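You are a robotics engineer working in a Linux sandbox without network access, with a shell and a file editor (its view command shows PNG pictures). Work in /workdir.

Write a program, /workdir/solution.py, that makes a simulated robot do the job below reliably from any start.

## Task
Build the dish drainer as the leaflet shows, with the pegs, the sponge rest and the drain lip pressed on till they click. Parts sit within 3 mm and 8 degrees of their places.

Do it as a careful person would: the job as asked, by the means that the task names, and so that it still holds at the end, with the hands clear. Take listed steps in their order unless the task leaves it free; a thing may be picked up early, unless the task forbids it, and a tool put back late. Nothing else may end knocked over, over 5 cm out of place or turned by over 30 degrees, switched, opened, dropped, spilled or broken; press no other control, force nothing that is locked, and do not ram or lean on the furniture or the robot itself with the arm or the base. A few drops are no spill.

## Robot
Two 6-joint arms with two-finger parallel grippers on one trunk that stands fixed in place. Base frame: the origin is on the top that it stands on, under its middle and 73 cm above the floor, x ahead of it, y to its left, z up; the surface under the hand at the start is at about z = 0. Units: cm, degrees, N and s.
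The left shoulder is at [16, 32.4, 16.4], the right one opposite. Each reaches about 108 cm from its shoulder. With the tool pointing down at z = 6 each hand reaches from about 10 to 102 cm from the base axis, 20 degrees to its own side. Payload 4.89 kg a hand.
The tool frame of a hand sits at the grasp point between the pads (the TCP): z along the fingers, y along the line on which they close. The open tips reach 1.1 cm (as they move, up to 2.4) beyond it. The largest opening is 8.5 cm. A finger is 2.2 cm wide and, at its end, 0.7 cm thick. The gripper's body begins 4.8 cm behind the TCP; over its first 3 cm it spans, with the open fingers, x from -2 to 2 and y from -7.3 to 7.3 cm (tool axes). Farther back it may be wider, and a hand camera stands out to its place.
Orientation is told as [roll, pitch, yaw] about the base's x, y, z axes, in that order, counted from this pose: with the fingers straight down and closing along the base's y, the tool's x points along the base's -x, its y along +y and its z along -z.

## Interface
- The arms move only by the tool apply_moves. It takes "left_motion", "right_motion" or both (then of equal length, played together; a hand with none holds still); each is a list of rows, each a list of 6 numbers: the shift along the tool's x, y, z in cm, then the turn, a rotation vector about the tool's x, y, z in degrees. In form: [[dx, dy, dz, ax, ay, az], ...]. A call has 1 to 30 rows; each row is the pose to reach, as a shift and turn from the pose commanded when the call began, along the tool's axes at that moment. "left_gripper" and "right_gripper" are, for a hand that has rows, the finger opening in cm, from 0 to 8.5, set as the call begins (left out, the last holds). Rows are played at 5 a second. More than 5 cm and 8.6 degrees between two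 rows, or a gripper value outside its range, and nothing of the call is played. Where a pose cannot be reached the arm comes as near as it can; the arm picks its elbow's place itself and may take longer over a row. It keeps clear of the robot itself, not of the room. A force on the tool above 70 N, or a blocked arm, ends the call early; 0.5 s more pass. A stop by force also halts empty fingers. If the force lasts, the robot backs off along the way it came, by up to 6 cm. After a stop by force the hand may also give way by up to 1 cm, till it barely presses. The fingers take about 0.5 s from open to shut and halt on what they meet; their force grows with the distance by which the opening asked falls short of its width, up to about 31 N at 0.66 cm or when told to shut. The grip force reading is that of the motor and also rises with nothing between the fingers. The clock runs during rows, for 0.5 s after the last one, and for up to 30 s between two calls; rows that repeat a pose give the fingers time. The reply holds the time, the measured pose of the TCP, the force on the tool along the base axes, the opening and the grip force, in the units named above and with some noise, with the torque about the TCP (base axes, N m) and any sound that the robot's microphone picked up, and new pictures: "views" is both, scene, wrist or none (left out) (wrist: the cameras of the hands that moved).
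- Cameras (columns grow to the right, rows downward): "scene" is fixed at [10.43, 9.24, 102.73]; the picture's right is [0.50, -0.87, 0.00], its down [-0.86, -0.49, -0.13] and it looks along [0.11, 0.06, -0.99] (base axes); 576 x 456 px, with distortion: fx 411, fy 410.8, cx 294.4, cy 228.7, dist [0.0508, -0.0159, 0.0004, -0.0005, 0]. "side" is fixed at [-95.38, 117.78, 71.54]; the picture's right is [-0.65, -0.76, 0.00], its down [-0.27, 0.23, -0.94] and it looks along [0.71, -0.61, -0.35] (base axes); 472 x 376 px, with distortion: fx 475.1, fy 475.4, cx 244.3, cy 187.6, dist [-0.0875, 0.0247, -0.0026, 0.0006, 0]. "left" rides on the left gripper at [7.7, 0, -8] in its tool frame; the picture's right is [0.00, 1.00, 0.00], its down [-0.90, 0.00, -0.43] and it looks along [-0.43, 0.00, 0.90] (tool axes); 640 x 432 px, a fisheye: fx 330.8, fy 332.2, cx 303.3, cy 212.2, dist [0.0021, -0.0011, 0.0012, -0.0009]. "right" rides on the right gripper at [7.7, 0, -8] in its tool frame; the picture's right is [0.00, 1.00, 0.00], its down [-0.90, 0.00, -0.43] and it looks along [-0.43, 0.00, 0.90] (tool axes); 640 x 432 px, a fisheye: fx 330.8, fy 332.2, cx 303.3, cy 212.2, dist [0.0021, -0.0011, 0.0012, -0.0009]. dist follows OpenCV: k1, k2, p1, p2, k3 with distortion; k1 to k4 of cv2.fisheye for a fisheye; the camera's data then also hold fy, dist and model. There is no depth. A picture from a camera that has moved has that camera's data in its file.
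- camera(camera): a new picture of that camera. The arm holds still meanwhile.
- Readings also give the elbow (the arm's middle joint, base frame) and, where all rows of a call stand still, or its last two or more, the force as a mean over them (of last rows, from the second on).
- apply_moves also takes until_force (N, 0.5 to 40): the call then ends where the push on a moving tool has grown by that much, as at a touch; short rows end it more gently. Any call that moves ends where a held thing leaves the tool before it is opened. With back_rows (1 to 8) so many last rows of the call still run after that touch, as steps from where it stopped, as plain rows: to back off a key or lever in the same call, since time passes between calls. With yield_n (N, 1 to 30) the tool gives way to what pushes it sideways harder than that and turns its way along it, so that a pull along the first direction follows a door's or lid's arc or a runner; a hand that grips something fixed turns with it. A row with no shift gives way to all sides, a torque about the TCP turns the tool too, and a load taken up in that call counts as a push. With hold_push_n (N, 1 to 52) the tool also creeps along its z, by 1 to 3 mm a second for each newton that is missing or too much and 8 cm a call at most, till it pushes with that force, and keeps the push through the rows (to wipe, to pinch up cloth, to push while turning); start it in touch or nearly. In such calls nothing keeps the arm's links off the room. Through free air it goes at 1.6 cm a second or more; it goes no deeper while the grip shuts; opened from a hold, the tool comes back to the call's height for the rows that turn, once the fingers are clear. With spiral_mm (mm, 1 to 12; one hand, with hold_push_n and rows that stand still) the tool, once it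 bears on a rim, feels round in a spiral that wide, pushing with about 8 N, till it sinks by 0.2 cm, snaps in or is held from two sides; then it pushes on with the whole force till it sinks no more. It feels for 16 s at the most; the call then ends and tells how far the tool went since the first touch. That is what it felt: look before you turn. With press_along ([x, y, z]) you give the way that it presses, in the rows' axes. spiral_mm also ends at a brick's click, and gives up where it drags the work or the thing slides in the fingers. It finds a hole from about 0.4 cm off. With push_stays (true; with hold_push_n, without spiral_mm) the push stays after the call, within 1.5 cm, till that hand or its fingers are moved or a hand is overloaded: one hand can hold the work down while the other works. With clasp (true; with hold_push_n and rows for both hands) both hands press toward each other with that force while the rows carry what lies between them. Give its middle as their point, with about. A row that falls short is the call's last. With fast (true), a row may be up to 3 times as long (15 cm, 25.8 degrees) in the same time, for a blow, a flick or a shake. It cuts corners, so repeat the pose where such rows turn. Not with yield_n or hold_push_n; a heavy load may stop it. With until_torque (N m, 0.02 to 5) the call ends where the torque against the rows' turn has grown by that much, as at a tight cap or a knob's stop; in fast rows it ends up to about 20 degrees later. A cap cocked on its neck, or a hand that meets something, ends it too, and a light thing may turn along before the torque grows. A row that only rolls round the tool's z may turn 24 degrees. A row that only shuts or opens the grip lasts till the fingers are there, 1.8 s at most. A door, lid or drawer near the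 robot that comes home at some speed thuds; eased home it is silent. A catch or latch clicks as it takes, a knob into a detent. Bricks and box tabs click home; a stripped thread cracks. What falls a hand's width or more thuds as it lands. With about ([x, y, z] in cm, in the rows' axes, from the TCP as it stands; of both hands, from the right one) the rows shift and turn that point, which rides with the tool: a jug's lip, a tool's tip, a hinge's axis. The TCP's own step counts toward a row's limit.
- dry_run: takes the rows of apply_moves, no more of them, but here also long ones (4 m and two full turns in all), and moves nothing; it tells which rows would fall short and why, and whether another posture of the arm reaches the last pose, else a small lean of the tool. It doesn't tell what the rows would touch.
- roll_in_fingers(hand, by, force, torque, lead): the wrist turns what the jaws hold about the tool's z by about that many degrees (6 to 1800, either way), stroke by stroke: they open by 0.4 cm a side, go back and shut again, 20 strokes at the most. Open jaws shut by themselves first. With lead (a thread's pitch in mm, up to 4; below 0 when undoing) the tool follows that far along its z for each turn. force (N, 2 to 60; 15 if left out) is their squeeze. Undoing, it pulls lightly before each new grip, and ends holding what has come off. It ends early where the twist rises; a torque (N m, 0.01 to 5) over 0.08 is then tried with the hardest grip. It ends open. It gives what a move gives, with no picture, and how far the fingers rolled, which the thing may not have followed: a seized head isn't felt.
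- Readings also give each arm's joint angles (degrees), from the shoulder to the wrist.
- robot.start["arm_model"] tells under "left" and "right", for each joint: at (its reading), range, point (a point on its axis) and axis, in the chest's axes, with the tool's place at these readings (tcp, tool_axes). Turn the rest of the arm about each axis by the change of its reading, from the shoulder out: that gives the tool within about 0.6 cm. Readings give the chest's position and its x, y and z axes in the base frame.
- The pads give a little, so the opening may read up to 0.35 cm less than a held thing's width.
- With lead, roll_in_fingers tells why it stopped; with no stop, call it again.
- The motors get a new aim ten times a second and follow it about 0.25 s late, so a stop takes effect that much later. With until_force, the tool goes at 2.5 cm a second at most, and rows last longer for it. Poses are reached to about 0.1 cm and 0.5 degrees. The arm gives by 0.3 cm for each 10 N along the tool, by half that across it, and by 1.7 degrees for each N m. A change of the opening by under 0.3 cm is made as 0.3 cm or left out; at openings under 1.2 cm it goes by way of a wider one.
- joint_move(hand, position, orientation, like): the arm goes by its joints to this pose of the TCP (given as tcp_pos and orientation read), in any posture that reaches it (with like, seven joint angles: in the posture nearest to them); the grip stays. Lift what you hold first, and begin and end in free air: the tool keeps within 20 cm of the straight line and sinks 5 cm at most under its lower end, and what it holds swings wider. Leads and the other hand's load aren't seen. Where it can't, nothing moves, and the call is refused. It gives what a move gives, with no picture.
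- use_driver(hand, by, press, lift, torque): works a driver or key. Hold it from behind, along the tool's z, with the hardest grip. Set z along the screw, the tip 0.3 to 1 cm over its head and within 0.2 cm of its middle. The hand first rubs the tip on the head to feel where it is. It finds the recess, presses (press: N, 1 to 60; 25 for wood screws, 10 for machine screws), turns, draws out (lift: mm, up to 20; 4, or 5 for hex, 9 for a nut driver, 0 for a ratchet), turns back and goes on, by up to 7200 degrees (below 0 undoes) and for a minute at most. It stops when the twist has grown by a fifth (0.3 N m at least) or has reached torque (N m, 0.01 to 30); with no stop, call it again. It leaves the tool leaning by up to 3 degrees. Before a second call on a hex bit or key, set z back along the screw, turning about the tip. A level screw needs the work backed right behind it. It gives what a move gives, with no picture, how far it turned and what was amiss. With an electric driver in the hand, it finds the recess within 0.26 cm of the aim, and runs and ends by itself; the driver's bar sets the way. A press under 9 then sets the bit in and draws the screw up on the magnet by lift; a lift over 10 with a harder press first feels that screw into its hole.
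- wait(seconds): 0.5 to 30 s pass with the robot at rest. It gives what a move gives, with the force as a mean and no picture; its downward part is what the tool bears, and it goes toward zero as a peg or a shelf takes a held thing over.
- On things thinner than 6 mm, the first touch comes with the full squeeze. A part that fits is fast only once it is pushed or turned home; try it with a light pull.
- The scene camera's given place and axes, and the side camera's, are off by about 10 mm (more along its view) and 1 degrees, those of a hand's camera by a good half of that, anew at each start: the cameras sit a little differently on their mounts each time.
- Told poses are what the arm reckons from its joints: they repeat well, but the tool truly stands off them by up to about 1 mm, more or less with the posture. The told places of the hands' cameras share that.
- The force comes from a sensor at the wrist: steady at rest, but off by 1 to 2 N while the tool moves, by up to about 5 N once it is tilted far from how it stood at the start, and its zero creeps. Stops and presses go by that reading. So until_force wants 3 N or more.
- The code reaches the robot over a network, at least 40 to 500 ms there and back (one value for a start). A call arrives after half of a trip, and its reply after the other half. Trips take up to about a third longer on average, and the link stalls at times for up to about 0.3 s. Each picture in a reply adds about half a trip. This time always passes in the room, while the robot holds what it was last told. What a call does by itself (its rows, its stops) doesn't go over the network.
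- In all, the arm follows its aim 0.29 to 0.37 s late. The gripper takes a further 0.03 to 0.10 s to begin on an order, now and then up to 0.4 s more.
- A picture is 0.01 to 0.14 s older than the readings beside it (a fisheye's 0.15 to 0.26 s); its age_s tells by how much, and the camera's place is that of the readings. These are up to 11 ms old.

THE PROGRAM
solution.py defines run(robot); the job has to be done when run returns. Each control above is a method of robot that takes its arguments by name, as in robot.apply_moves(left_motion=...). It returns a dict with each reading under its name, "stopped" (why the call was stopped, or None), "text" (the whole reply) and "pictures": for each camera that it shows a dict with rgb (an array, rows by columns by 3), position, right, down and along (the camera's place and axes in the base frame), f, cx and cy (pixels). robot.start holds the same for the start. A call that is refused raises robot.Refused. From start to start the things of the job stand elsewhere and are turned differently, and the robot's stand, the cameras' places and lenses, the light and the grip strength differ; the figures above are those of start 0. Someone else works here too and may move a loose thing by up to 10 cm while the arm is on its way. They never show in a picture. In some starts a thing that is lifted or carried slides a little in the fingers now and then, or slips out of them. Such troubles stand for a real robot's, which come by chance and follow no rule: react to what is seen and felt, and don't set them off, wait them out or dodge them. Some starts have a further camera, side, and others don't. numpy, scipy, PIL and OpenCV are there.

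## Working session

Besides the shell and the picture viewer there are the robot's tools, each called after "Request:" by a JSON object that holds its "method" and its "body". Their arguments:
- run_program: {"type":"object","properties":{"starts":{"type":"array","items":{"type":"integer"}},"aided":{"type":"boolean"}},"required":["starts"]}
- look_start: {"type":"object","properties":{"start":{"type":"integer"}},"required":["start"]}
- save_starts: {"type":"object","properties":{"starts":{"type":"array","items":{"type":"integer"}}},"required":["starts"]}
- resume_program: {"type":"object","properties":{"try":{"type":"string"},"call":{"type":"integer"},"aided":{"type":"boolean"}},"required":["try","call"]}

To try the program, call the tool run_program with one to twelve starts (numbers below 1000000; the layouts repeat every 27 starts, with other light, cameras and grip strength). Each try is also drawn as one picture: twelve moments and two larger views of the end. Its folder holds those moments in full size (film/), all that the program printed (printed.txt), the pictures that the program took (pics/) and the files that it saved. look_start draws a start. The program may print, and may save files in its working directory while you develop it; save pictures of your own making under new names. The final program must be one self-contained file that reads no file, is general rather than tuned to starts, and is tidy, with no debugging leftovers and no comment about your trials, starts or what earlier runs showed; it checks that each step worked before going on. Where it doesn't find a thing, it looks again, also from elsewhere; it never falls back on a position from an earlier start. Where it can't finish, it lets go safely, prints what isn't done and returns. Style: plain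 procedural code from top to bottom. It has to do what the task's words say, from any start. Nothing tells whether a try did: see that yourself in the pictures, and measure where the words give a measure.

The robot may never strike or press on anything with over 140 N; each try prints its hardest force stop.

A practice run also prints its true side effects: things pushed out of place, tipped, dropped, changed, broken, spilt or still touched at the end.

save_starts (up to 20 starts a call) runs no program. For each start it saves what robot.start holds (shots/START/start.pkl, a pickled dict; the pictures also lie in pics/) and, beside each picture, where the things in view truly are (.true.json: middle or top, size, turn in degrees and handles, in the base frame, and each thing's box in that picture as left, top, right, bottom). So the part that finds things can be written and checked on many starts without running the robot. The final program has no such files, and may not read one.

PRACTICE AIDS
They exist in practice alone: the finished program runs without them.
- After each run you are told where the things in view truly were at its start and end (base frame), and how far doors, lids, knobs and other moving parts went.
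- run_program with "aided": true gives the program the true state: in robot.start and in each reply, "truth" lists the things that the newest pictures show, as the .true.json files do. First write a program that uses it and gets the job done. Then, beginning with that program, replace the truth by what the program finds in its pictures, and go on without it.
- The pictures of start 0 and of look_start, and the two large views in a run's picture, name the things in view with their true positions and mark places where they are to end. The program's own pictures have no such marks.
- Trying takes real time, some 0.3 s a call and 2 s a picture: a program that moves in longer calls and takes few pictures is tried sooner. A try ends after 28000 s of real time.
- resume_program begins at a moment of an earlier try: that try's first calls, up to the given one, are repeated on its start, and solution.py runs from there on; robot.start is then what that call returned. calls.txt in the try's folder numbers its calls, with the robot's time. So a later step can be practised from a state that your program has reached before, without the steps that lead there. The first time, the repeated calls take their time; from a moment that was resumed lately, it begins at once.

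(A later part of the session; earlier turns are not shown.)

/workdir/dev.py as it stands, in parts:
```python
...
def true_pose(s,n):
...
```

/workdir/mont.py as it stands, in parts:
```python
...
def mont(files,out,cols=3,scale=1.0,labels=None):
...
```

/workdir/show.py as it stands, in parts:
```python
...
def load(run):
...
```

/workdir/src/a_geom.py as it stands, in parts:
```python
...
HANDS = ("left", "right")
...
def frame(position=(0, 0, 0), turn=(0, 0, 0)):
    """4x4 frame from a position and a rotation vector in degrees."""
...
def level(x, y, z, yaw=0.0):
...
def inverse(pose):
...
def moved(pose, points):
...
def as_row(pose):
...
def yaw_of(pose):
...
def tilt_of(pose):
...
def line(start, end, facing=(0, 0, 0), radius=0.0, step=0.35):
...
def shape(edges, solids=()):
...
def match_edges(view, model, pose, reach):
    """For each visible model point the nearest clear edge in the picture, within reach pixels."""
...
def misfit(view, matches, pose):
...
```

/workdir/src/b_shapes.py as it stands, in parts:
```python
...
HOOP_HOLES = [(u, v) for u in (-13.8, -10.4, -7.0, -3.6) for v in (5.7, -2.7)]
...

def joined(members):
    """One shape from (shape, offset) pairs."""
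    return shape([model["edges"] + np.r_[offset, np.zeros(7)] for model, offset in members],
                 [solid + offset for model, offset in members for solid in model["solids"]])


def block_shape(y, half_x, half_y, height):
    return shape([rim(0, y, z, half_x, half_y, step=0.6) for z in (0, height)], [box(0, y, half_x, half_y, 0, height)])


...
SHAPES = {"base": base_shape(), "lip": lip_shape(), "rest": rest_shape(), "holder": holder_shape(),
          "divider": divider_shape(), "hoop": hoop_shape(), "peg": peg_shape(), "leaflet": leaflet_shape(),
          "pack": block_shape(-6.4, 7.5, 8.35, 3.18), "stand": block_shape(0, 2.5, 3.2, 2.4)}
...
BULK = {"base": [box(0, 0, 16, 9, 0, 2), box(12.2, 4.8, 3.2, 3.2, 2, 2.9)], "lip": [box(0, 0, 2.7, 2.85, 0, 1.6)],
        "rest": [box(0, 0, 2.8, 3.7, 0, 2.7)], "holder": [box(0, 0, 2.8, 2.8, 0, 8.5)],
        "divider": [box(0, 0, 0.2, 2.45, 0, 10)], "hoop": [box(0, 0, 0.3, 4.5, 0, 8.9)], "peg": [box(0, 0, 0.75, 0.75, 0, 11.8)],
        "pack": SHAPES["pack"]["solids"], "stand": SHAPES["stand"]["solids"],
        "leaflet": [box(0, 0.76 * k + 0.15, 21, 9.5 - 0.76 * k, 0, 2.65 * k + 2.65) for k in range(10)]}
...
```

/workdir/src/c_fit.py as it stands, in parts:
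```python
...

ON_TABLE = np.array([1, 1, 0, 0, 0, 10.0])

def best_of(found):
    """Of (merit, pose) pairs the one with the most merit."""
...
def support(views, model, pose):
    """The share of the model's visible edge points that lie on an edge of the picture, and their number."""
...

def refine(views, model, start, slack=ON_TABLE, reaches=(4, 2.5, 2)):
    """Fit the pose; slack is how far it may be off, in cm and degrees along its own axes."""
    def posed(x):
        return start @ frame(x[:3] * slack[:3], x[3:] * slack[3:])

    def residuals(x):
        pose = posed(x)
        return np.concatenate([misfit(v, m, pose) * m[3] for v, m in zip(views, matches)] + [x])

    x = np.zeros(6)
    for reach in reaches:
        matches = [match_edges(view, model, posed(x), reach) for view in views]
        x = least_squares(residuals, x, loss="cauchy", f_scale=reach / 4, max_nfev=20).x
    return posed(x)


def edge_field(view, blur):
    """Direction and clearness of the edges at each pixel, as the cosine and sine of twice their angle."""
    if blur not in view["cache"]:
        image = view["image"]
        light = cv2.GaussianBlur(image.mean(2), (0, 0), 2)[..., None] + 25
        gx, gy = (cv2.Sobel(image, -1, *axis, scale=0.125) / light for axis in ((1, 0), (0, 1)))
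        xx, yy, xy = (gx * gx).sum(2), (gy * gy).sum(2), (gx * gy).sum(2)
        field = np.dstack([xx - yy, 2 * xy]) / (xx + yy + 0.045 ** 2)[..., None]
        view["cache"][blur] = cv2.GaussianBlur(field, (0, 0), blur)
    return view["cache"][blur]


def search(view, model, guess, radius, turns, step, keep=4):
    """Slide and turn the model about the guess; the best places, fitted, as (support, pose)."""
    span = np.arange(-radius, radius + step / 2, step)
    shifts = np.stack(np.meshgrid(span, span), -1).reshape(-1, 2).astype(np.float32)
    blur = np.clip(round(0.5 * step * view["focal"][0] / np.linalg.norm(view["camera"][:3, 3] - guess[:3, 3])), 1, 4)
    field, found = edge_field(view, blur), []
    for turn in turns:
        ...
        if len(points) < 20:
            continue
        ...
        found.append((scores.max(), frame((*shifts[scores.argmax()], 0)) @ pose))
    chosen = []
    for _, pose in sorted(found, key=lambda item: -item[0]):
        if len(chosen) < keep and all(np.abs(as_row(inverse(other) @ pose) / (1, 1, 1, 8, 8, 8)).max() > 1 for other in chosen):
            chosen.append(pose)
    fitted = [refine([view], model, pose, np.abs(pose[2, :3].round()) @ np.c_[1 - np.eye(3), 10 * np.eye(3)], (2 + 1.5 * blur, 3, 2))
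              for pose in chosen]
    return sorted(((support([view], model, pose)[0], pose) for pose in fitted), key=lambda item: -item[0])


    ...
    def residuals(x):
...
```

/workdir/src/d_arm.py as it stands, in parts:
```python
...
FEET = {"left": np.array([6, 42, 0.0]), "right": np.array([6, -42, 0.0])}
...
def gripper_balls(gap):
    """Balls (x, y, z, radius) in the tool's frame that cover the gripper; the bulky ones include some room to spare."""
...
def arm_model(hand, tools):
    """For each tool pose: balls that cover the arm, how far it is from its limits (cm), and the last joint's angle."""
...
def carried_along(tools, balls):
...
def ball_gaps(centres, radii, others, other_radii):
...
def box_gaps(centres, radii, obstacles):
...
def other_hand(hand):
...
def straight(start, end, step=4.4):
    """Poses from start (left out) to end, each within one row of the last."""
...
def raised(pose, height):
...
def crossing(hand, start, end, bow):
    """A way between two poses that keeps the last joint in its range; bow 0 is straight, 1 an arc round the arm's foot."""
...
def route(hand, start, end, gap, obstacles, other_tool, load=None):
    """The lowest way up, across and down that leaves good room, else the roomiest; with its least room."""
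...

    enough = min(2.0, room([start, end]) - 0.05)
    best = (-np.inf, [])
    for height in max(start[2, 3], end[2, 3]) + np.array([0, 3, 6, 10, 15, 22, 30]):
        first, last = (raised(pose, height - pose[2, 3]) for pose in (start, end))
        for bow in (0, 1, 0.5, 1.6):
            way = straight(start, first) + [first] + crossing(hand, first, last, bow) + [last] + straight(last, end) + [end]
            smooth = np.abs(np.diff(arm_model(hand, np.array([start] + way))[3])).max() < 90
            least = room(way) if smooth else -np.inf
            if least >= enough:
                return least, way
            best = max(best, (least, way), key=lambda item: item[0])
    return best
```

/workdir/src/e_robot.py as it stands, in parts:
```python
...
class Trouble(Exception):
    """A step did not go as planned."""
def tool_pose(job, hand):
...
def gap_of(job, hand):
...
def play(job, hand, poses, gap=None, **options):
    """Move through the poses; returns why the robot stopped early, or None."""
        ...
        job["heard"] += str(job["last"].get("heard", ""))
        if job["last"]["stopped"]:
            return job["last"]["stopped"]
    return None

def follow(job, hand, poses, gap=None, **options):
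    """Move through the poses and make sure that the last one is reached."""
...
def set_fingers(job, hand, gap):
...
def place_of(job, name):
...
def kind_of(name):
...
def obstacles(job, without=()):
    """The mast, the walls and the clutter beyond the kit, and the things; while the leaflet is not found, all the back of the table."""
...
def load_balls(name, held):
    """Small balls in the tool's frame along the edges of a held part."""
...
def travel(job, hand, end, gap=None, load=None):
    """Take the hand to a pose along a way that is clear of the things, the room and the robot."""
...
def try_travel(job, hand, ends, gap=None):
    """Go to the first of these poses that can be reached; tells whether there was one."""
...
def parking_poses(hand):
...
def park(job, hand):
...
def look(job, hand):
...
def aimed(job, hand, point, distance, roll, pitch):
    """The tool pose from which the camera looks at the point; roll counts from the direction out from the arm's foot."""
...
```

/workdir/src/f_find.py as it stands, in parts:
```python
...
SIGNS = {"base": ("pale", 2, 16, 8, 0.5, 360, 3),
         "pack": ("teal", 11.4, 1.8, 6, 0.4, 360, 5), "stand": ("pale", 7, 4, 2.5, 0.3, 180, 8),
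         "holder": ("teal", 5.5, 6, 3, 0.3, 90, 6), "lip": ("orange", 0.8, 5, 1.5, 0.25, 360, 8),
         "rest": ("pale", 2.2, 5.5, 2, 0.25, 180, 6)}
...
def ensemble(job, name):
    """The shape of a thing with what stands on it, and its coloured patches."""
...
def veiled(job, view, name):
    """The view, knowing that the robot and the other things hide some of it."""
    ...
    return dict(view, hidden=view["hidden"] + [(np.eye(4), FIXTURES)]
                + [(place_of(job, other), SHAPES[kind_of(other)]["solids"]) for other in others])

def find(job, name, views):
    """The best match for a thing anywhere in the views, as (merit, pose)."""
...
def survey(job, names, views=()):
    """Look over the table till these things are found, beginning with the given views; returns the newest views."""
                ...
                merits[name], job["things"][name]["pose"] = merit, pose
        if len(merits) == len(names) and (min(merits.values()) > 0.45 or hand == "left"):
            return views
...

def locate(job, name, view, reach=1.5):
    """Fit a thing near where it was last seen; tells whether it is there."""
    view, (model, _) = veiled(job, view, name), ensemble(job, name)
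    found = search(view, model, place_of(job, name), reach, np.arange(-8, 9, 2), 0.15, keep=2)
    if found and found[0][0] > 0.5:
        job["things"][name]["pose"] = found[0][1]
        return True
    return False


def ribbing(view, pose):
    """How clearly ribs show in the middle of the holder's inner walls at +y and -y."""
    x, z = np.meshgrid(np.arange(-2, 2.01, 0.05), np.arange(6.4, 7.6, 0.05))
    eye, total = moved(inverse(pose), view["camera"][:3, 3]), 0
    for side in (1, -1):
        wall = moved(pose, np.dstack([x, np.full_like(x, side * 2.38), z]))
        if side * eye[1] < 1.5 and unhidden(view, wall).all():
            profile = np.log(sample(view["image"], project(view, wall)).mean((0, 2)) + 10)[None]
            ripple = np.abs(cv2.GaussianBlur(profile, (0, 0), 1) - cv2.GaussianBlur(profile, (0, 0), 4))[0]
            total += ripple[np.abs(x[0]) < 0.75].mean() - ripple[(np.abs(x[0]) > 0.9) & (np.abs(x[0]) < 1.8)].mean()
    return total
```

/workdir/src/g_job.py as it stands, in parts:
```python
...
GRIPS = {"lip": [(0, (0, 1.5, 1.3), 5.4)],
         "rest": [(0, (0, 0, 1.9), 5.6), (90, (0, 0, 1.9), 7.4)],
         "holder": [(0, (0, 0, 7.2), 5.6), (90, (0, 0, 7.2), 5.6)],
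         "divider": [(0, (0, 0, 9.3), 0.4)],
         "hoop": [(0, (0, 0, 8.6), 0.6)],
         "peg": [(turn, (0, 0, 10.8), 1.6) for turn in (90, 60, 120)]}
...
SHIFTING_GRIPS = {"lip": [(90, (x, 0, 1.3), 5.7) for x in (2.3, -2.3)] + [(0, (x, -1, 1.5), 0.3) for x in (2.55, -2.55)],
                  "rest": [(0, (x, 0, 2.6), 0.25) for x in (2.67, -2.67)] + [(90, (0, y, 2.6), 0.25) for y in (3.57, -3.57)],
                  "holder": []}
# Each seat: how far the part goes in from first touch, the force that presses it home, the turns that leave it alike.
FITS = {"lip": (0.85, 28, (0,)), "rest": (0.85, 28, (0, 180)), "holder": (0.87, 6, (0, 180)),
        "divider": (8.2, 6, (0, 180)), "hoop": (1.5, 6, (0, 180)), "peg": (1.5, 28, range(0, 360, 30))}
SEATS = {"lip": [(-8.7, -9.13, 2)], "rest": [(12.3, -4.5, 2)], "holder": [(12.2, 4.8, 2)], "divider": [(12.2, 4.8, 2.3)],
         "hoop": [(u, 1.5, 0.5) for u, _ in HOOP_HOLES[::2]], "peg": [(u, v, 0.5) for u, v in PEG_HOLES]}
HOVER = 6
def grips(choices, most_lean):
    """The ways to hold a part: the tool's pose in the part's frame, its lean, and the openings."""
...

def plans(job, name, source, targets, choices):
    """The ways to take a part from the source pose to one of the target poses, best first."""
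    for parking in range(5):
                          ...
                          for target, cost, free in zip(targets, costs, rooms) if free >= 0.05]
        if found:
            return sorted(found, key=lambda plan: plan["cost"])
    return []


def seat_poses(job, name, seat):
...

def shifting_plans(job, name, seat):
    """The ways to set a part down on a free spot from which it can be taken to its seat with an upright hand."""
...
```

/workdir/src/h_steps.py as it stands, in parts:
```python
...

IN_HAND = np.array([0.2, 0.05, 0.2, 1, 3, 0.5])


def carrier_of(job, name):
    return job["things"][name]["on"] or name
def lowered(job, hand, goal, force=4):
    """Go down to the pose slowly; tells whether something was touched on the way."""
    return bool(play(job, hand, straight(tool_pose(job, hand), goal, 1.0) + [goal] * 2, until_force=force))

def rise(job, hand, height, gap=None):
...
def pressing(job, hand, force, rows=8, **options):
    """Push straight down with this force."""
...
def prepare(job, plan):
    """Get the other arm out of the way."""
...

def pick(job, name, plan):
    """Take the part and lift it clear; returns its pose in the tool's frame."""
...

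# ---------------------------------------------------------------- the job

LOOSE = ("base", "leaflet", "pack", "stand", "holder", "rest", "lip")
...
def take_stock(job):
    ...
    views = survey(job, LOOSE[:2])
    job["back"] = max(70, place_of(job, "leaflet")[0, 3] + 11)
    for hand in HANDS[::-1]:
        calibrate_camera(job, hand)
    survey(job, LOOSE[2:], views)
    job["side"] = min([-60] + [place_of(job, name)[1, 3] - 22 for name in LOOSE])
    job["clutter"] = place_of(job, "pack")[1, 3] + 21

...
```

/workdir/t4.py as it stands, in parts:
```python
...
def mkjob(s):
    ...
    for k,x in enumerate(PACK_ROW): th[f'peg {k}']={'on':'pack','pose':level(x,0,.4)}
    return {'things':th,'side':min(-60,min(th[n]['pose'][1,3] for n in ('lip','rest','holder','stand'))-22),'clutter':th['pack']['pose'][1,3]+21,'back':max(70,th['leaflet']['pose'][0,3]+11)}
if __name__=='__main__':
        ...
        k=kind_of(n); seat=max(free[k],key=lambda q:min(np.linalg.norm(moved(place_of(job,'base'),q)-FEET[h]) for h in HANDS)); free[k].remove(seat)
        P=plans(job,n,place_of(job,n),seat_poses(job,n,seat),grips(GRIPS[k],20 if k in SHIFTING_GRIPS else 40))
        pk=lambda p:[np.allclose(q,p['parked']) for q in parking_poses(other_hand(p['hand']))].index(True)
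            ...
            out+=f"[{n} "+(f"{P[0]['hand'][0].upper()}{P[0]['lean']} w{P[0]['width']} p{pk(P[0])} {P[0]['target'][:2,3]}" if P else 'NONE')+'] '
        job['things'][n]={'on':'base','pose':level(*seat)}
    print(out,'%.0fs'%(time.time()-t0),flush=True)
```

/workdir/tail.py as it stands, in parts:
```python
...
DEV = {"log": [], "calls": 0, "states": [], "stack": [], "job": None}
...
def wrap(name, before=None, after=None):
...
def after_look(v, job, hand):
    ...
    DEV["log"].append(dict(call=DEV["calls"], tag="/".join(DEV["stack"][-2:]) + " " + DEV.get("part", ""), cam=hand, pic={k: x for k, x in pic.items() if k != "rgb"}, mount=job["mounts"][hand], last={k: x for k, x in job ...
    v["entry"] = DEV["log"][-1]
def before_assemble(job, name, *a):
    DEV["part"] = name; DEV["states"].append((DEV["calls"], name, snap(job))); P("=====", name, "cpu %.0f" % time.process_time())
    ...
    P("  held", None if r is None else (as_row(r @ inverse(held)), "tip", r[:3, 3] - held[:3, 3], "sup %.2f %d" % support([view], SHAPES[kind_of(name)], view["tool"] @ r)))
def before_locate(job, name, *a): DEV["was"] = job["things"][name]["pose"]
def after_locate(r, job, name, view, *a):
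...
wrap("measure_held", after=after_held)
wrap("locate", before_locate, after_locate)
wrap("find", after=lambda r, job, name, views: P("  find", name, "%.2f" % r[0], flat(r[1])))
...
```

```bash
cd /workdir && python - <<'E'
p='src/c_fit.py'; s=open(p).read()
a=s.index('    def residuals(x):\n        pose = posed(x)'); b=s.index('def edge_field')
s=s[:a]+'''    def residuals(x):
        pose = posed(x)
        errors = np.concatenate([misfit(v, m, pose) * m[3] for v, m in zip(views, matches)]) * 4 / reach
        return np.r_[np.sign(errors) * np.sqrt(np.log1p(errors ** 2) * 20 / (len(errors) + 10)), x]

    x = np.zeros(6)
    for reach in reaches:
        matches = [match_edges(view, model, posed(x), reach) for view in views]
        x = least_squares(residuals, x, max_nfev=20).x
    return posed(x)


'''+s[b:]
s=s.replace('''    chosen = []
    for _, pose in sorted(found, key=lambda item: -item[0]):
        if len(chosen) < keep and all(np.abs(as_row(inverse(other) @ pose) / (1, 1, 1, 8, 8, 8)).max() > 1 for other in chosen):''','''    chosen, apart = [], np.repeat([2.5 * step, 20 * step], 3)
    for _, pose in sorted(found, key=lambda item: -item[0]):
        if len(chosen) < keep and all(np.abs(as_row(inverse(other) @ pose) / apart).max() > 1 for other in chosen):''')
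open(p,'w').write(s)

p='src/d_arm.py'; s=open(p).read()
a=s.index('    enough = min(2.0'); 
s=s[:a]+'''    enough = min(2.0, room([start, end]) - 0.05)
    low, high = sorted((start[2, 3], end[2, 3]))
    heights = [(height, height) for height in high + np.array([0, 2, 4, 7, 10, 14, 20, 28])]
    heights[1:1] = [(max(start[2, 3], height), max(end[2, 3], height)) for height in np.arange(low + 8, high, 12)]
    heights += [(height, height) for height in np.arange(low + 8, high, 8)]
    best = (-np.inf, [])
    for leaving, arriving in heights:
        first, last = raised(start, leaving - start[2, 3]), raised(end, arriving - end[2, 3])
        for bow in (0, 1, 0.5, 1.6):
            way = straight(start, first) + [first] + crossing(hand, first, last, bow) + [last] + straight(last, end) + [end]
            smooth = np.abs(np.diff(arm_model(hand, np.array([start] + way))[3])).max() < 90
            least = room(way) if smooth else -np.inf
            if least >= enough:
                return least, way
            best = best_of([best, (least, way)])
    return best
'''
open(p,'w').write(s)

p='src/f_find.py'; s=open(p).read()
s=s.replace('''                + [(place_of(job, other), SHAPES[kind_of(other)]["solids"]) for other in others])''','''                + [(place_of(job, other), SHAPES[kind_of(other)]["solids"] or BULK[other] * (other == "leaflet")) for other in others])''')
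s=s.replace("min(merits.values()) > 0.45 or","min(merits.values()) > 0.4 or")
a=s.index('def locate('); b=s.index('def ribbing')
s=s[:a]+'''def locate(job, name, view, reach=1.5):
    """Fit a thing near where it was last seen; tells whether it is there."""
    view, (model, _), guess = veiled(job, view, name), ensemble(job, name), place_of(job, name)
    nearest = refine([view], model, guess, reaches=(6, 4, 2.5, 2))
    fit, pose = best_of(search(view, model, guess, reach, np.arange(-8, 9, 2), 0.15, keep=3) + [(support([view], model, nearest)[0], nearest)])
    if fit > 0.42:
        job["things"][name]["pose"] = pose
    return fit > 0.42


def look_around(job, hand, point, distance=30, rolls=(-45, 45)):
    """Views of a spot from several sides."""
    views = []
    for roll in rolls:
        ends = [aimed(job, hand, point, distance * more, roll + turn, pitch)
                for more in (1, 1.2, 1.5) for pitch in (10, -5, 25, -20) for turn in (0, 180, 25, -25)]
        if try_travel(job, hand, ends, 8.5):
            views.append(look(job, hand))
    return views


'''+s[b:]
open(p,'w').write(s)

p='src/g_job.py'; s=open(p).read()
s=s.replace('''"holder": (0.87, 6, (0, 180)),
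        "divider": (8.2, 6, (0, 180)), "hoop": (1.5, 6, (0, 180)), "peg": (1.5, 28, range(0, 360, 30))}''','''"holder": (0.87, 10, (0, 180)),
        "divider": (8.2, 10, (0, 180)), "hoop": (1.45, 10, (0, 180)), "peg": (1.4, 28, range(0, 360, 30))}''')
s=s.replace('''[(u, 1.5, 0.5) for u, _ in HOOP_HOLES[::2]], "peg": [(u, v, 0.5)''','''[(u, 1.5, 0.55) for u, _ in HOOP_HOLES[::2]], "peg": [(u, v, 0.6)''')
s=s.replace('''        if found:
            return sorted(found, key=lambda plan: plan["cost"])
    return []
''','''        for plan in sorted(found, key=lambda plan: plan["cost"])[:6]:
            if passable(job, name, source, plan):
                return plan
    return None


def passable(job, name, source, plan):
    """Whether there is a clear way to the part, and on from there with the part in the hand."""
    hand, grip, room = plan["hand"], plan["pose"], obstacles(job, [name])
    above = raised(source @ grip, HOVER)
    return (route(hand, parking_poses(hand)[0], above, 8.5, room, plan["parked"])[0] > 0
            and route(hand, above, raised(plan["target"] @ grip, HOVER + 4), plan["width"], room, plan["parked"])[0] > 0)
''').replace('''def plans(job, name, source, targets, choices):
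    """The ways to take a part from the source pose to one of the target poses, best first."""''','''def best_plan(job, name, source, targets, choices):
    """The best way to take a part from the source pose to one of the target poses, or None."""''')
a=s.index('def shifting_plans')
s=s[:a]+'''def shifting_plan(job, name, spot):
    """A way to set a part down on a free place from which it can be taken to its seat with an upright hand, or None."""
    source = place_of(job, name)
    places = np.array([(x, y, 0) for x in range(18, 56, 4) for y in range(-50, 50, 4)], float)
    free = box_gaps(places[:, None] + Z, np.zeros(1), obstacles(job, [name]))
    far = np.min([np.linalg.norm(places - foot, axis=1) for foot in FEET.values()], axis=0)
    usable = (free > 6) & (far > 28)
    costs = np.linalg.norm(places - source[:3, 3], axis=1) - 4 * np.minimum(free, 10)
    for place in places[usable][np.argsort(costs[usable])][:8]:
        targets = [level(*place, yaw_of(source) + turn) for turn in range(0, 360, 45)]
        targets = [target for target in targets if best_plan(job, name, target, seat_poses(job, name, spot), grips(GRIPS[name], 10))]
        plan = targets and best_plan(job, name, source, targets, grips(GRIPS[name] + SHIFTING_GRIPS[name], 40))
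        if plan:
            return plan
    return None
'''
open(p,'w').write(s)

p='src/h_steps.py'; s=open(p).read()
a=s.index('IN_HAND = '); b=s.index('def carrier_of')
s=s[:a]+'''# How far a part may have shifted in the fingers, along and about the tool's axes. Hoop and divider show only their edge.
IN_HAND = {"hoop": (0.003, 0.05, 0.003, 0.7, 0.02, 0.3), "divider": (0.003, 0.05, 0.003, 0.7, 0.02, 0.3),
           "peg": (0.05, 0.05, 0.3, 0.7, 1, 0.1)}
IN_HAND.update(dict.fromkeys(("lip", "rest", "holder"), (0.1, 0.05, 0.2, 1, 3, 0.5)))
PROBES = (0, 0, 0.3, -0.3, 0.6, -0.6, 0.9, -0.9)


'''+s[b:]
a=s.index('def pick('); b=s.index('# ---------------------------------------------------------------- the job')
s=s[:a]+'''def let_go(job, hand, gap):
    set_fingers(job, hand, gap)
    rise(job, hand, HOVER)


def pick(job, name, plan):
    """Take the part and lift it clear; returns its pose in the tool's frame."""
    hand, carrier = plan["hand"], carrier_of(job, name)
    prepare(job, plan)
    travel(job, hand, raised(place_of(job, name) @ plan["pose"], HOVER), plan["open"])
    if not locate(job, carrier, look(job, hand)):
        raise Trouble(f"the {carrier} is not where it was")
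    grip = place_of(job, name) @ plan["pose"]
    follow(job, hand, straight(tool_pose(job, hand), raised(grip, HOVER - 1)))
    if lowered(job, hand, grip, 6) or not locate(job, carrier, look(job, hand), 0.3):
        rise(job, hand, HOVER)
        raise Trouble(f"the {name} is not between the fingers")
    set_fingers(job, hand, 0)
    if abs(gap_of(job, hand) - plan["width"]) > 0.25:
        let_go(job, hand, plan["open"])
        raise Trouble(f"the grip on the {name} failed")
    offset = as_row(inverse(tool_pose(job, hand)) @ place_of(job, name) @ plan["pose"]) * (1, 0, 1, 0, 1, 0)
    job["things"][name] = {"on": None, "pose": None}
    end = raised(tool_pose(job, hand), 1.5 + (BULK[carrier][0][1, 2] if carrier != name else 0))
    follow(job, hand, straight(tool_pose(job, hand), end, 1.5) + [end])
    return frame(offset[:3], offset[3:]) @ inverse(plan["pose"])


def measure_held(job, name, view, held):
    """The part's pose in the fingers as the picture shows it."""
    model = joined([(SHAPES[kind_of(name)], np.zeros(3))], held)
    return inverse(view["tool"]) @ refine([view], model, view["tool"], np.array(IN_HAND[kind_of(name)]), (6, 4, 2.5, 2)) @ held


def align(job, name, hand, held, seat, height):
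    """Look at the held part and the base, and bring the part level over its seat; returns its pose in the fingers."""
    view = look(job, hand)
    held = measure_held(job, name, view, held)
    view["hidden"].append((view["tool"] @ held, SHAPES[kind_of(name)]["solids"]))
    if not locate(job, "base", view):
        raise Trouble("the base is not where it was")
    end = raised(place_of(job, "base") @ seat, height) @ inverse(held)
    follow(job, hand, straight(view["tool"], end, 1.0) + [end] * 2)
    return held


def insert(job, name, plan, held, seat):
    """Carry the part to its seat, feel it in and press it home."""
    hand, (depth, force, _) = plan["hand"], FITS[kind_of(name)]
    travel(job, hand, raised(place_of(job, "base") @ seat, depth + 1.5) @ inverse(held), load=load_balls(name, held))

    def to_go():
        return (place_of(job, "base") @ seat)[:3, 3] - (tool_pose(job, hand) @ held)[:3, 3]

    def entered():
        return "snap" in job["heard"] or -to_go()[2] < max(depth - 2, 0.5 * depth)

    job["heard"] = ""
    for probe in PROBES:
        held = align(job, name, hand, held, seat, depth + 1)
        aim = frame(to_go() + probe * np.cross(tool_pose(job, hand)[:3, 1], Z)) @ tool_pose(job, hand)
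        follow(job, hand, [raised(aim, depth + 0.9)] * 2)
        lowered(job, hand, raised(aim, -0.5))
        if not entered():
            pressing(job, hand, force, 3, spiral_mm=3)
        if entered():
            break
        rise(job, hand, depth + 1.5 + to_go()[2])
    else:
        raise Trouble(f"the {name} does not go in")
    pressing(job, hand, force)
    job["things"][name] = {"on": "base", "pose": seat}
    let_go(job, hand, plan["open"])
    look(job, hand)


def shift(job, name, spot):
    """Set the part down on a place from which it can be taken to its seat."""
    plan = shifting_plan(job, name, spot)
    if not plan:
        raise Trouble(f"no way to take the {name}")
    hand, held = plan["hand"], pick(job, name, plan)
    travel(job, hand, raised(plan["target"], 1.5) @ inverse(held), load=load_balls(name, held))
    lowered(job, hand, raised(plan["target"], -0.5) @ inverse(held))
    job["things"][name]["pose"] = plan["target"]
    let_go(job, hand, plan["open"])


def nearer_hand(point):
    return min(HANDS, key=lambda hand: np.linalg.norm(point - FEET[hand]))


def inspect_holder(job):
    """Look into the holder to learn which of its walls bear the ribs."""
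    pose = place_of(job, "holder")
    hand = nearer_hand(pose[:3, 3])
    park(job, other_hand(hand))
    out = pose[:3, 3] - FEET[hand]
    facing = (yaw_of(pose) - np.degrees(np.arctan2(out[1], out[0]))) % 90 - 90
    scores = []
    for view in look_around(job, hand, pose[:3, 3] + Z * 7, 17, (facing, facing + 90)):
        if locate(job, "holder", view):
            scores.append([ribbing(view, place_of(job, "holder") @ level(0, 0, 0, turn)) for turn in (0, 90)])
    if not scores or np.max(scores) < 0.012:
        raise Trouble("cannot see the holder's ribs")
    job["things"]["holder"]["pose"] = place_of(job, "holder") @ level(0, 0, 0, 90 * np.sum(scores, 0).argmax())


def recover(job, name):
    hand = min(HANDS, key=lambda hand: tool_pose(job, hand)[2, 3])
    carrier = carrier_of(job, name)
    if job["things"][name]["pose"] is None:
        where = tool_pose(job, hand)[:3, 3] * (1, 1, 0)
        let_go(job, hand, 8.5)
        views = look_around(job, hand, where)
        merit, pose = find(job, name, [veiled(job, view, name) for view in views]) if name in SIGNS else (0, None)
        job["things"][name] = {"on": None, "pose": pose} if merit > 0.4 else {"on": "base", "pose": level(0, 0, -20)}
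    else:
        survey(job, [carrier], look_around(job, hand, place_of(job, carrier)[:3, 3] + 3 * Z, 34, [0]))


def assemble(job, name, spot):
    kind = kind_of(name)
    if kind == "holder":
        inspect_holder(job)
    choices = grips(GRIPS[kind], 20 if kind in SHIFTING_GRIPS else 40)
    plan = best_plan(job, name, place_of(job, name), seat_poses(job, name, spot), choices)
    if not plan and kind in SHIFTING_GRIPS:
        shift(job, name, spot)
        plan = best_plan(job, name, place_of(job, name), seat_poses(job, name, spot), choices)
    if not plan:
        raise Trouble(f"no way to take the {name}")
    seat = inverse(place_of(job, "base")) @ plan["target"]
    insert(job, name, plan, pick(job, name, plan), seat)


'''+s[b:]
s=s.replace('''    """Go down to the pose slowly; tells whether something was touched on the way."""
    return bool(play(job, hand, straight(tool_pose(job, hand), goal, 1.0) + [goal] * 2, until_force=force))''','''    """Go down to the pose slowly; tells whether something was touched on the way."""
    return bool(play(job, hand, straight(tool_pose(job, hand), goal, 1.0) + [goal] * 2, until_force=force))''')
open(p,'w').write(s)

p='src/e_robot.py'; s=open(p).read()
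s=s.replace('''        if job["last"]["stopped"]:
''','''        if "left the tool" in str(job["last"]["stopped"]):
            raise Trouble(f"the part slipped out of the {hand} hand")
        if job["last"]["stopped"]:
''')
open(p,'w').write(s)

p='src/b_shapes.py'; s=open(p).read()
a=s.index('def joined('); b=s.index('def block_shape')
s=s[:a]+'''def joined(members):
    """One shape from (shape, offset) pairs."""
    return shape([model["edges"] + np.r_[offset, np.zeros(7)] for model, offset in members],
                 [solid + offset for model, offset in members for solid in model["solids"]])


'''+s[b:]
open(p,'w').write(s)
# refine about a pivot
p='src/c_fit.py'; s=open(p).read()
s=s.replace('''def refine(views, model, start, slack=ON_TABLE, reaches=(4, 2.5, 2)):
    """Fit the pose; slack is how far it may be off, in cm and degrees along its own axes."""
    def posed(x):
        return start @ frame(x[:3] * slack[:3], x[3:] * slack[3:])
''','''def refine(views, model, start, slack=ON_TABLE, reaches=(4, 2.5, 2), pivot=None):
    """Fit the pose; slack is how far it may be off, in cm and degrees in the pivot's frame (else upright, at the model)."""
    pivot = frame(start[:3, 3]) if pivot is None else pivot
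    within = inverse(pivot) @ start

    def posed(x):
        return pivot @ frame(x[:3] * slack[:3], x[3:] * slack[3:]) @ within
''').replace('''refine([view], model, pose, np.abs(pose[2, :3].round()) @ np.c_[1 - np.eye(3), 10 * np.eye(3)], (2 + 1.5 * blur, 3, 2))
              for pose in chosen]''','''refine([view], model, pose, reaches=(2 + 1.5 * blur, 3, 2)) for pose in chosen]''').replace("ON_TABLE = np.array([1, 1, 0, 0, 0, 10.0])","ON_TABLE = (1, 1, 0, 0, 0, 10)")
open(p,'w').write(s)
p='src/h_steps.py'; s=open(p).read()
s=s.replace('''    model = joined([(SHAPES[kind_of(name)], np.zeros(3))], held)
    return inverse(view["tool"]) @ refine([view], model, view["tool"], np.array(IN_HAND[kind_of(name)]), (6, 4, 2.5, 2)) @ held
''','''    tool, kind = view["tool"], kind_of(name)
    return inverse(tool) @ refine([view], SHAPES[kind], tool @ held, IN_HAND[kind], (6, 4, 2.5, 2), tool)
''')
open(p,'w').write(s)

p='tail.py'; s=open(p).read()
s=s.replace('''    v["entry"] = DEV["log"][-1]
''','''    v["entry"] = DEV["log"][-1]; v["entry"]["truth"] = job["last"].get("truth")
''')
s=s.replace('''def before_locate''','''    if job["last"].get("truth"):
        k = kind_of(name); b = BULK[k][0]; mid = moved(view["tool"] @ held, (b[0] + b[1]) / 2)
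        c = [t for t in job["last"]["truth"] if t["name"].endswith(k)]
        if c:
            t = min(c, key=lambda t: np.linalg.norm(t["centre"] - mid)); P("  TRUE-prior (tool axes)", view["tool"][:3, :3].T @ (t["centre"] - mid), "tilt", t["tilt"], "prior tilt %.1f" % tilt_of(view["tool"] @ held))
def before_locate''')
s=s.replace('wrap("locate", before','wrap("ribbing", after=lambda r, *a: P("  ribs %.0f" % (1000 * r)))\nwrap("locate", before')
open(p,'w').write(s)
p='t4.py'; s=open(p).read()
a=s.index("        P=plans("); b=s.index("        job['things'][n]={'on':'base'")
s=s[:a]+'''        P=best_plan(job,n,place_of(job,n),seat_poses(job,n,seat),grips(GRIPS[k],20 if k in SHIFTING_GRIPS else 40))
        pk=lambda p:[np.allclose(q,p['parked']) for q in parking_poses(other_hand(p['hand']))].index(True)
        if P: out+=f"{P['hand'][0].upper()}{P['lean']}{'p%d'%pk(P) if pk(P) else ''} "
        else:
            P=shifting_plan(job,n,seat) if k in SHIFTING_GRIPS else []
            out+=f"[{n} "+(f"{P['hand'][0].upper()}{P['lean']} w{P['width']} p{pk(P)} {P['target'][:2,3]}" if P else 'NONE')+'] '
'''+s[b:]
open(p,'w').write(s)
E
python t4.py 0 > v/p0.txt 2>&1 & python t4.py 1 > v/p1.txt 2>&1; wait; cat v/p0.txt v/p1.txt | sort -n
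```

```text
 0 R0 L0 L20 L0 L0 L0 L10 L10 L0 L0 L0 L0  10s
 1 [lip R30 w0.3 p0 [ 22. -18.]] R0 L0 R0 L0 L0 L0 L0 L0 L0 L0 L0  16s
 2 R20 R20 R0 R0 R0 R0 R0 R0 R0 R0 R0 R0  12s
 3 R10 R0 R0 R0 L0 L0 L0 R0 R0 R0 R0 R0  12s
 4 [lip R30 w0.3 p0 [ 34. -50.]] R20 R0 R0 L0 L0 L0 L0 L0 L0 L0 L0  12s
 5 R0 [rest R40 w0.25 p0 [ 34. -38.]] R0 R0 L0 L0 L0 L0 L0 L0 L0 L0  13s
 6 R20 R0 R0 R0 L0 L0 L10 L0 L0 L0 L0 L0  11s
 7 R20 L0 L0 L0 L0 L0 L0 L0 L0 L0 L0 L0  9s
 8 [lip R30 w0.3 p0 [ 34. -46.]] R0 R0 R0 L0 L0 L0 L0 L0 L0 L0 L0  12s
 9 R0 L10p1 R0 R0 L0 L10 L0 L0 L0 L0 L0 L0  11s
10 R0 R0 R0 R0 L0 L0 L0 L0 L0 L0 L0 L0  13s
11 R0 R10 R20 [divider NONE] L0 L0 L0 L0 L0 L0 L0 L0  19s
12 L0p1 R0 R20 R0 L0 L0 L0 L0 L0 L0 L0 L0  12s
13 L0 L10 R0 R0 L10 L20 L10 L10 L0 L0 L0 L0  12s
14 L10p1 L0 R0 R0 R40p2 L0 L20 L10p1 L0 L0 L0 L0  19s
15 L0 R10 R0 R0 L0 L0 L0 L0 L0 L0 L0 L0  11s
16 [lip R40 w0.3 p0 [ 34. -46.]] R0 R0 R0 L10 L0 L0 L0 L0 L0 L0 L0  16s
17 R0 R0 R0 R0 L0 L0 L10 L0 L0 L0 L0 L0  10s
18 [lip R0 w0.3 p0 [ 26. -10.]] L10 L0 L0 L0 L10 L10 L0 L0 L0 L0 L0  13s
19 R20 L0 L0 R10 L0 L0 L0 L0 L0 L0 L0 L0  16s
20 [lip L10 w0.3 p2 [ 34. -46.]] R0 L0 R0 L10 L20 L0 L0 L0 L0 L0 L0  13s
21 R0 R0 L20p1 R0 L0 L0 L0 L0 L0 L0 L0 L0  14s
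22 [lip L0 w0.3 p2 [ 18. -14.]] L0 L0 R0 L0 L0 L0 L0 L0 L0 L0 L0  30s
23 L20 L20p2 R0 R0 L0 L0 L0 L0 L0 L0 L0 L0  16s
24 R0 R20 R0 R0 L0 L0 L10 L0 L0 L0 L0 L0  15s
25 L0p1 R0 R0 R0 L0 L0 L0 L0 L0 L0 L0 L0  13s
26 [lip R30 w5.7 p0 [18. 10.]] L0 R0 R0 L0 L0 L0 L0 L0 L0 L0 L0  16s
```

```bash
cd /workdir && cat > t10.py <<'E'
from t4 import *
def parts(hand,tools,gap,obst,other):
    tools=np.array(tools); centres, radii, slack, _ = arm_model(hand, tools); balls = gripper_balls(gap); fingers = carried_along(tools, balls)
    oc, orr, _, _ = arm_model(other_hand(hand), other[None]); ob = gripper_balls(8.5); oc = np.concatenate([oc, carried_along(other[None], ob)], 1)
    whole, wr = np.concatenate([centres, fingers], 1), np.r_[radii, balls[:, 3]]
    return np.array([slack, box_gaps(whole[:, 3:], wr[3:], obst), ball_gaps(whole[:, -len(balls) - 3:], wr[-len(balls) - 3:], centres[:, :14], radii[:14]) - 1.5, ball_gaps(whole, wr, oc, np.r_[orr, ob[:, 3]]) - 2.5]).min(1)
import dev
job=mkjob(11)
for n in ('lip','rest','holder'): job['things'][n]={'on':'base','pose':level(*SEATS[n][0])}
old=passable
def pas(job,name,source,plan):
    hand, grip, room = plan["hand"], plan["pose"], obstacles(job, [name]); above = raised(source @ grip, HOVER)
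    r1,w1=route(hand, parking_poses(hand)[0], above, 8.5, room, plan["parked"]); r2,w2=route(hand, above, raised(plan["target"] @ grip, HOVER + 4), plan["width"], room, plan["parked"])
    print(hand,plan['lean'],r1,parts(hand,w1,8.5,room,plan['parked']),r2,parts(hand,w2,.4,room,plan['parked'])); return False
dev.passable=pas
n='divider'; best_plan(job,n,place_of(job,n),seat_poses(job,n,SEATS[n][0]),grips(GRIPS[n],40))
print([(o[0][:3,3],) for o in obstacles(job)][:8])
E
python t10.py | head -14
```

```text
left 10 -0.6720768942642792 [-0.672  2.996 23.595  0.21 ] -0.8742068980837354 [-0.273  4.624 35.508 -0.874]
left 10 -0.6720768942642792 [-0.672  2.996 23.595 -0.349] -0.5281893507215134 [-0.273  4.123 35.508 -0.528]
left 10 -0.6720768942642792 [-0.672  2.996 23.595  4.632] -0.8026592022350822 [-0.273  4.624 35.508 -0.803]
left 10 -0.6720768942642792 [-0.672  2.996 23.595  4.382] -0.39196201747957105 [-0.273  2.421 33.949 -0.392]
left 10 -0.6720768942642792 [-0.672  2.996 23.595  4.632] -0.39196201747957815 [-0.273  2.421 36.168 -0.392]
left 10 -0.6720768942642792 [-0.672  2.996 23.595  4.382] -0.27807378682862627 [-0.273  4.26  31.311 -0.278]
left 10 -0.6720768942642792 [-0.672  2.996 23.595  1.68 ] -0.902633090755085 [-0.273  4.624 35.508 -0.903]
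[(array([0., 0., 0.]),), (array([ 25.5, -10.6,   0. ]),), (array([33.542, -0.885,  2.   ]),), (array([12.916, -6.969,  2.   ]),), (array([ 13.665, -16.239,   2.   ]),), (array([ 43.3, -37.2,   0. ]),), (array([30.25, 24.45,  0.  ]),), (array([58.7, -4.2,  0. ]),)]
```

```bash
cd /workdir && sed -i '/^old=passable/,$d' t10.py && cat >> t10.py <<'E'
n='divider'; pk=parking_poses('left')[0]; ob=obstacles(job,[n])
for g in grips(GRIPS[n],40):
    pick=place_of(job,n)@g['pose']
    for t in seat_poses(job,n,SEATS[n][0]):
        pl=t@g['pose']; st=lambda T:[raised(T,h) for h in (0,2,4,6,10)]
        print(g['lean'],parts('right',st(pick),g['open'],ob,pk),parts('right',st(pl),g['open'],ob,pk),arm_model('right',np.array([pick,pl]))[3])
E
python t10.py | head -24
```

```text
0 [15.235  3.809 17.209 31.642] [ 8.295 -4.317 10.819 24.839] [-19.541 129.525]
0 [15.235  3.809 17.209 31.642] [ 8.505 -4.317  8.155 30.145] [-19.541 -50.475]
0 [ 2.108  3.809 23.383 31.642] [ 8.505 -4.317  8.155 30.145] [160.459 -50.475]
0 [ 2.108  3.809 23.383 31.642] [ 8.295 -4.317 10.819 24.839] [160.459 129.525]
10 [10.31   3.884 14.848 29.664] [ 6.752 -2.772 13.688 22.868] [-22.031 137.241]
10 [10.31   3.884 14.848 29.664] [ 5.111 -3.434  5.149 33.232] [-22.031 -60.245]
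10 [ 1.626  3.811 25.897 33.579] [ 5.111 -3.434  5.149 33.232] [162.869 -60.245]
10 [ 1.626  3.811 25.897 33.579] [ 6.752 -2.772 13.688 22.868] [162.869 137.241]
10 [18.819  3.811 19.687 33.579] [ 5.111 -3.434  7.222 27.024] [-17.131 119.755]
10 [18.819  3.811 19.687 33.579] [12.083 -2.772 10.704 25.917] [-17.131 -42.759]
10 [ 2.606  3.884 20.641 29.664] [12.083 -2.772 10.704 25.917] [157.969 -42.759]
10 [ 2.606  3.884 20.641 29.664] [ 5.111 -3.434  7.222 27.024] [157.969 119.755]
20 [ 5.208  4.109 12.591 27.498] [ 5.432 -0.022 15.845 21.213] [-24.604 143.838]
20 [ 5.208  4.109 12.591 27.498] [ 2.463 -0.022  1.609 33.987] [-24.604 -74.273]
20 [ 1.16   3.848 26.928 35.573] [ 2.463 -0.022  1.609 33.987] [165.202 -74.273]
20 [ 1.16   3.848 26.928 35.573] [ 5.432 -0.022 15.845 21.213] [165.202 143.838]
20 [16.843  3.848 22.208 35.573] [ 2.463 -0.022  2.611 29.327] [-14.798 105.727]
20 [16.843  3.848 22.208 35.573] [15.629 -0.022 13.093 22.115] [-14.798 -36.162]
20 [ 3.121  4.109 17.386 27.498] [15.629 -0.022 13.093 22.115] [155.396 -36.162]
20 [ 3.121  4.109 17.386 27.498] [ 2.463 -0.022  2.611 29.327] [155.396 105.727]
30 [-0.037  4.575 10.346 24.962] [ 4.247 -0.103 16.854 18.297] [-27.272 149.766]
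30 [-0.037  4.575 10.346 24.962] [ 0.502 -0.103 -3.553 33.958] [-27.272 -98.467]
30 [ 0.708  3.899 27.131 37.679] [ 0.502 -0.103 -3.553 33.958] [167.462 -98.467]
30 [ 0.708  3.899 27.131 37.679] [ 4.247 -0.103 16.854 18.297] [167.462 149.766]
```

```bash
cd /workdir && cat > t5.py <<'E'
from dev import *
out=[];lab=[]
for s in range(40):
    try: ly=true_pose(s,'leaflet')[1,3]
    except KeyError: continue
    st=pickle.load(open(f'shots/{s}/start.pkl','rb')); best=None
    for cam in ('scene','side'):
        if cam not in st['pictures']: continue
        p=st['pictures'][cam]
        xs=np.arange(85,-15,-.7); ys=ly+np.arange(-30,-110,-.7)
        G=np.stack(np.meshgrid(xs,ys,[0.],indexing='ij'),-1)[:,:,0]
        R=np.array([p['right'],p['down'],p['along']]); L=(G-np.array(p['position']))@R.T
        px=(L[...,:2]/L[...,2:]*p['f']+[p['cx'],p['cy']]).astype(np.float32)
        im=cv2.remap(p['rgb'][...,::-1].copy(),px[...,0],px[...,1],cv2.INTER_LINEAR)
        c=(im[:,65:80].sum(2)>0).mean()
        if best is None or c>best[0]: best=(c,im)
    if best[0]<.4: continue
    im=(255*(best[1]/255.)**.6).astype(np.uint8)
    cv2.line(im,(60,0),(60,179),(0,0,255),1); out.append(im); lab.append(f'{s} y{ly:.0f}')
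mont(out,'v/a.png',9,1.15,lab)
E
python t5.py
```

```text
(no output)
```

View /workdir/v/a.png

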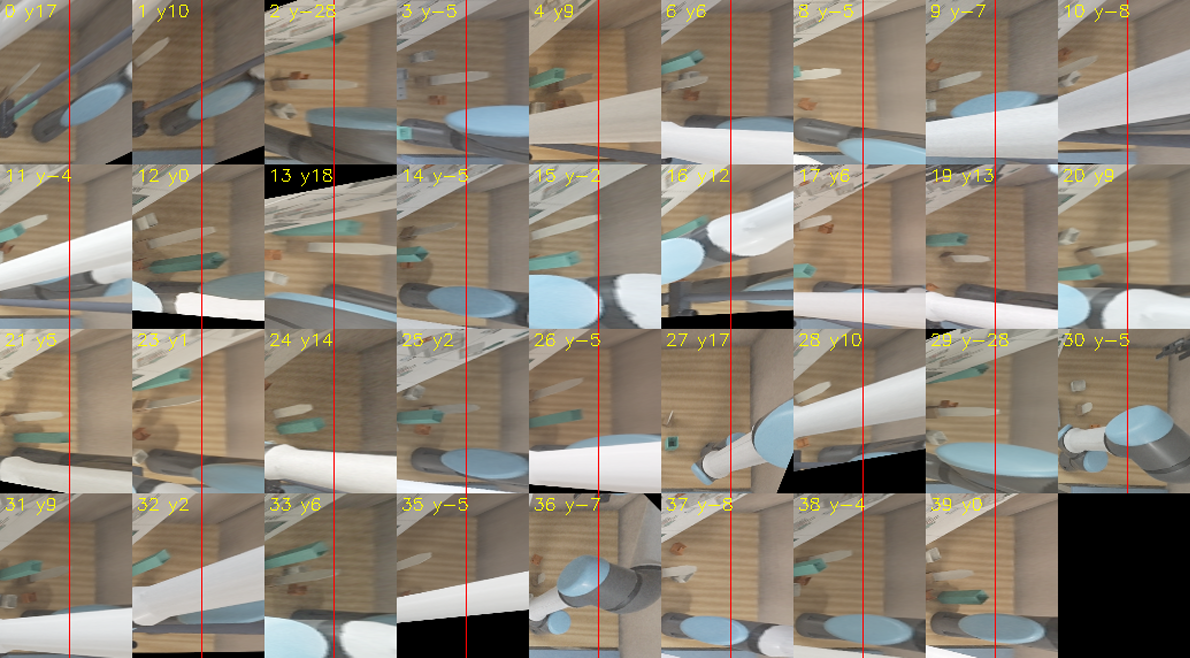

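```bash
cd /workdir && python - <<'E'
p='src/h_steps.py'; s=open(p).read()
s=s.replace('''    job["side"] = min([-60] + [place_of(job, name)[1, 3] - 22 for name in LOOSE])
''','').replace('''    job["back"] = max(70, place_of(job, "leaflet")[0, 3] + 11)
''','''    x, y = place_of(job, "leaflet")[:2, 3]
    job.update(back=max(job["back"], x + 11), side=min(job["side"], y - 74), clutter=y + 50)
''')
open(p,'w').write(s)
p='t4.py'; s=open(p).read()
s=s.replace("min(th[n]['pose'][1,3] for n in ('lip','rest','holder','stand'))-22","th['leaflet']['pose'][1,3]-74")
open(p,'w').write(s)
E
python t4.py 0 > v/p0.txt 2>&1 & python t4.py 1 > v/p1.txt 2>&1; wait; cat v/p0.txt v/p1.txt | sort -n | grep -E "\[|p[0-9]|[34]0 "; python mk.py
```

```text
 1 L0p3 R0 L0 R0 L0 L0 L0 L0 L0 L0 L0 L0  10s
 4 [lip R30 w0.3 p0 [ 34. -50.]] R20 R0 R0 L0 L0 L0 L0 L0 L0 L0 L0  12s
 5 R0 L10p3 R0 R0 L0 L0 L0 L0 L0 L0 L0 L0  11s
 8 [lip R30 w0.3 p0 [ 34. -46.]] R0 R0 R0 L0 L0 L0 L0 L0 L0 L0 L0  13s
 9 R0 L10p1 R0 R0 L0 L10 L0 L0 L0 L0 L0 L0  12s
12 L0p1 R0 R20 R0 L0 L0 L0 L0 L0 L0 L0 L0  11s
14 L10p1 L0 R0 R0 R40p2 L0 L20 R0p1 L0 L0 L0 L0  15s
16 [lip R30 w0.3 p0 [ 34. -46.]] R0 R0 R0 L10 L0 L0 L0 L0 L0 L0 L0  13s
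18 [lip R0 w0.3 p0 [ 26. -10.]] L10 L0 L0 L0 L10 L10 L0 L0 L0 L0 L0  12s
20 [lip L10 w0.3 p2 [ 34. -46.]] R0 L0 R0 L10 L20 L0 L0 L0 L0 L0 L0  16s
21 R0 R0 L20p1 R0 L0 L0 L0 L0 L0 L0 L0 L0  13s
23 L20 L20p2 R0 R0 L0 L0 L0 L0 L0 L0 L0 L0  14s
25 L0p1 R0 R0 R0 L0 L0 L0 L0 L0 L0 L0 L0  12s
```

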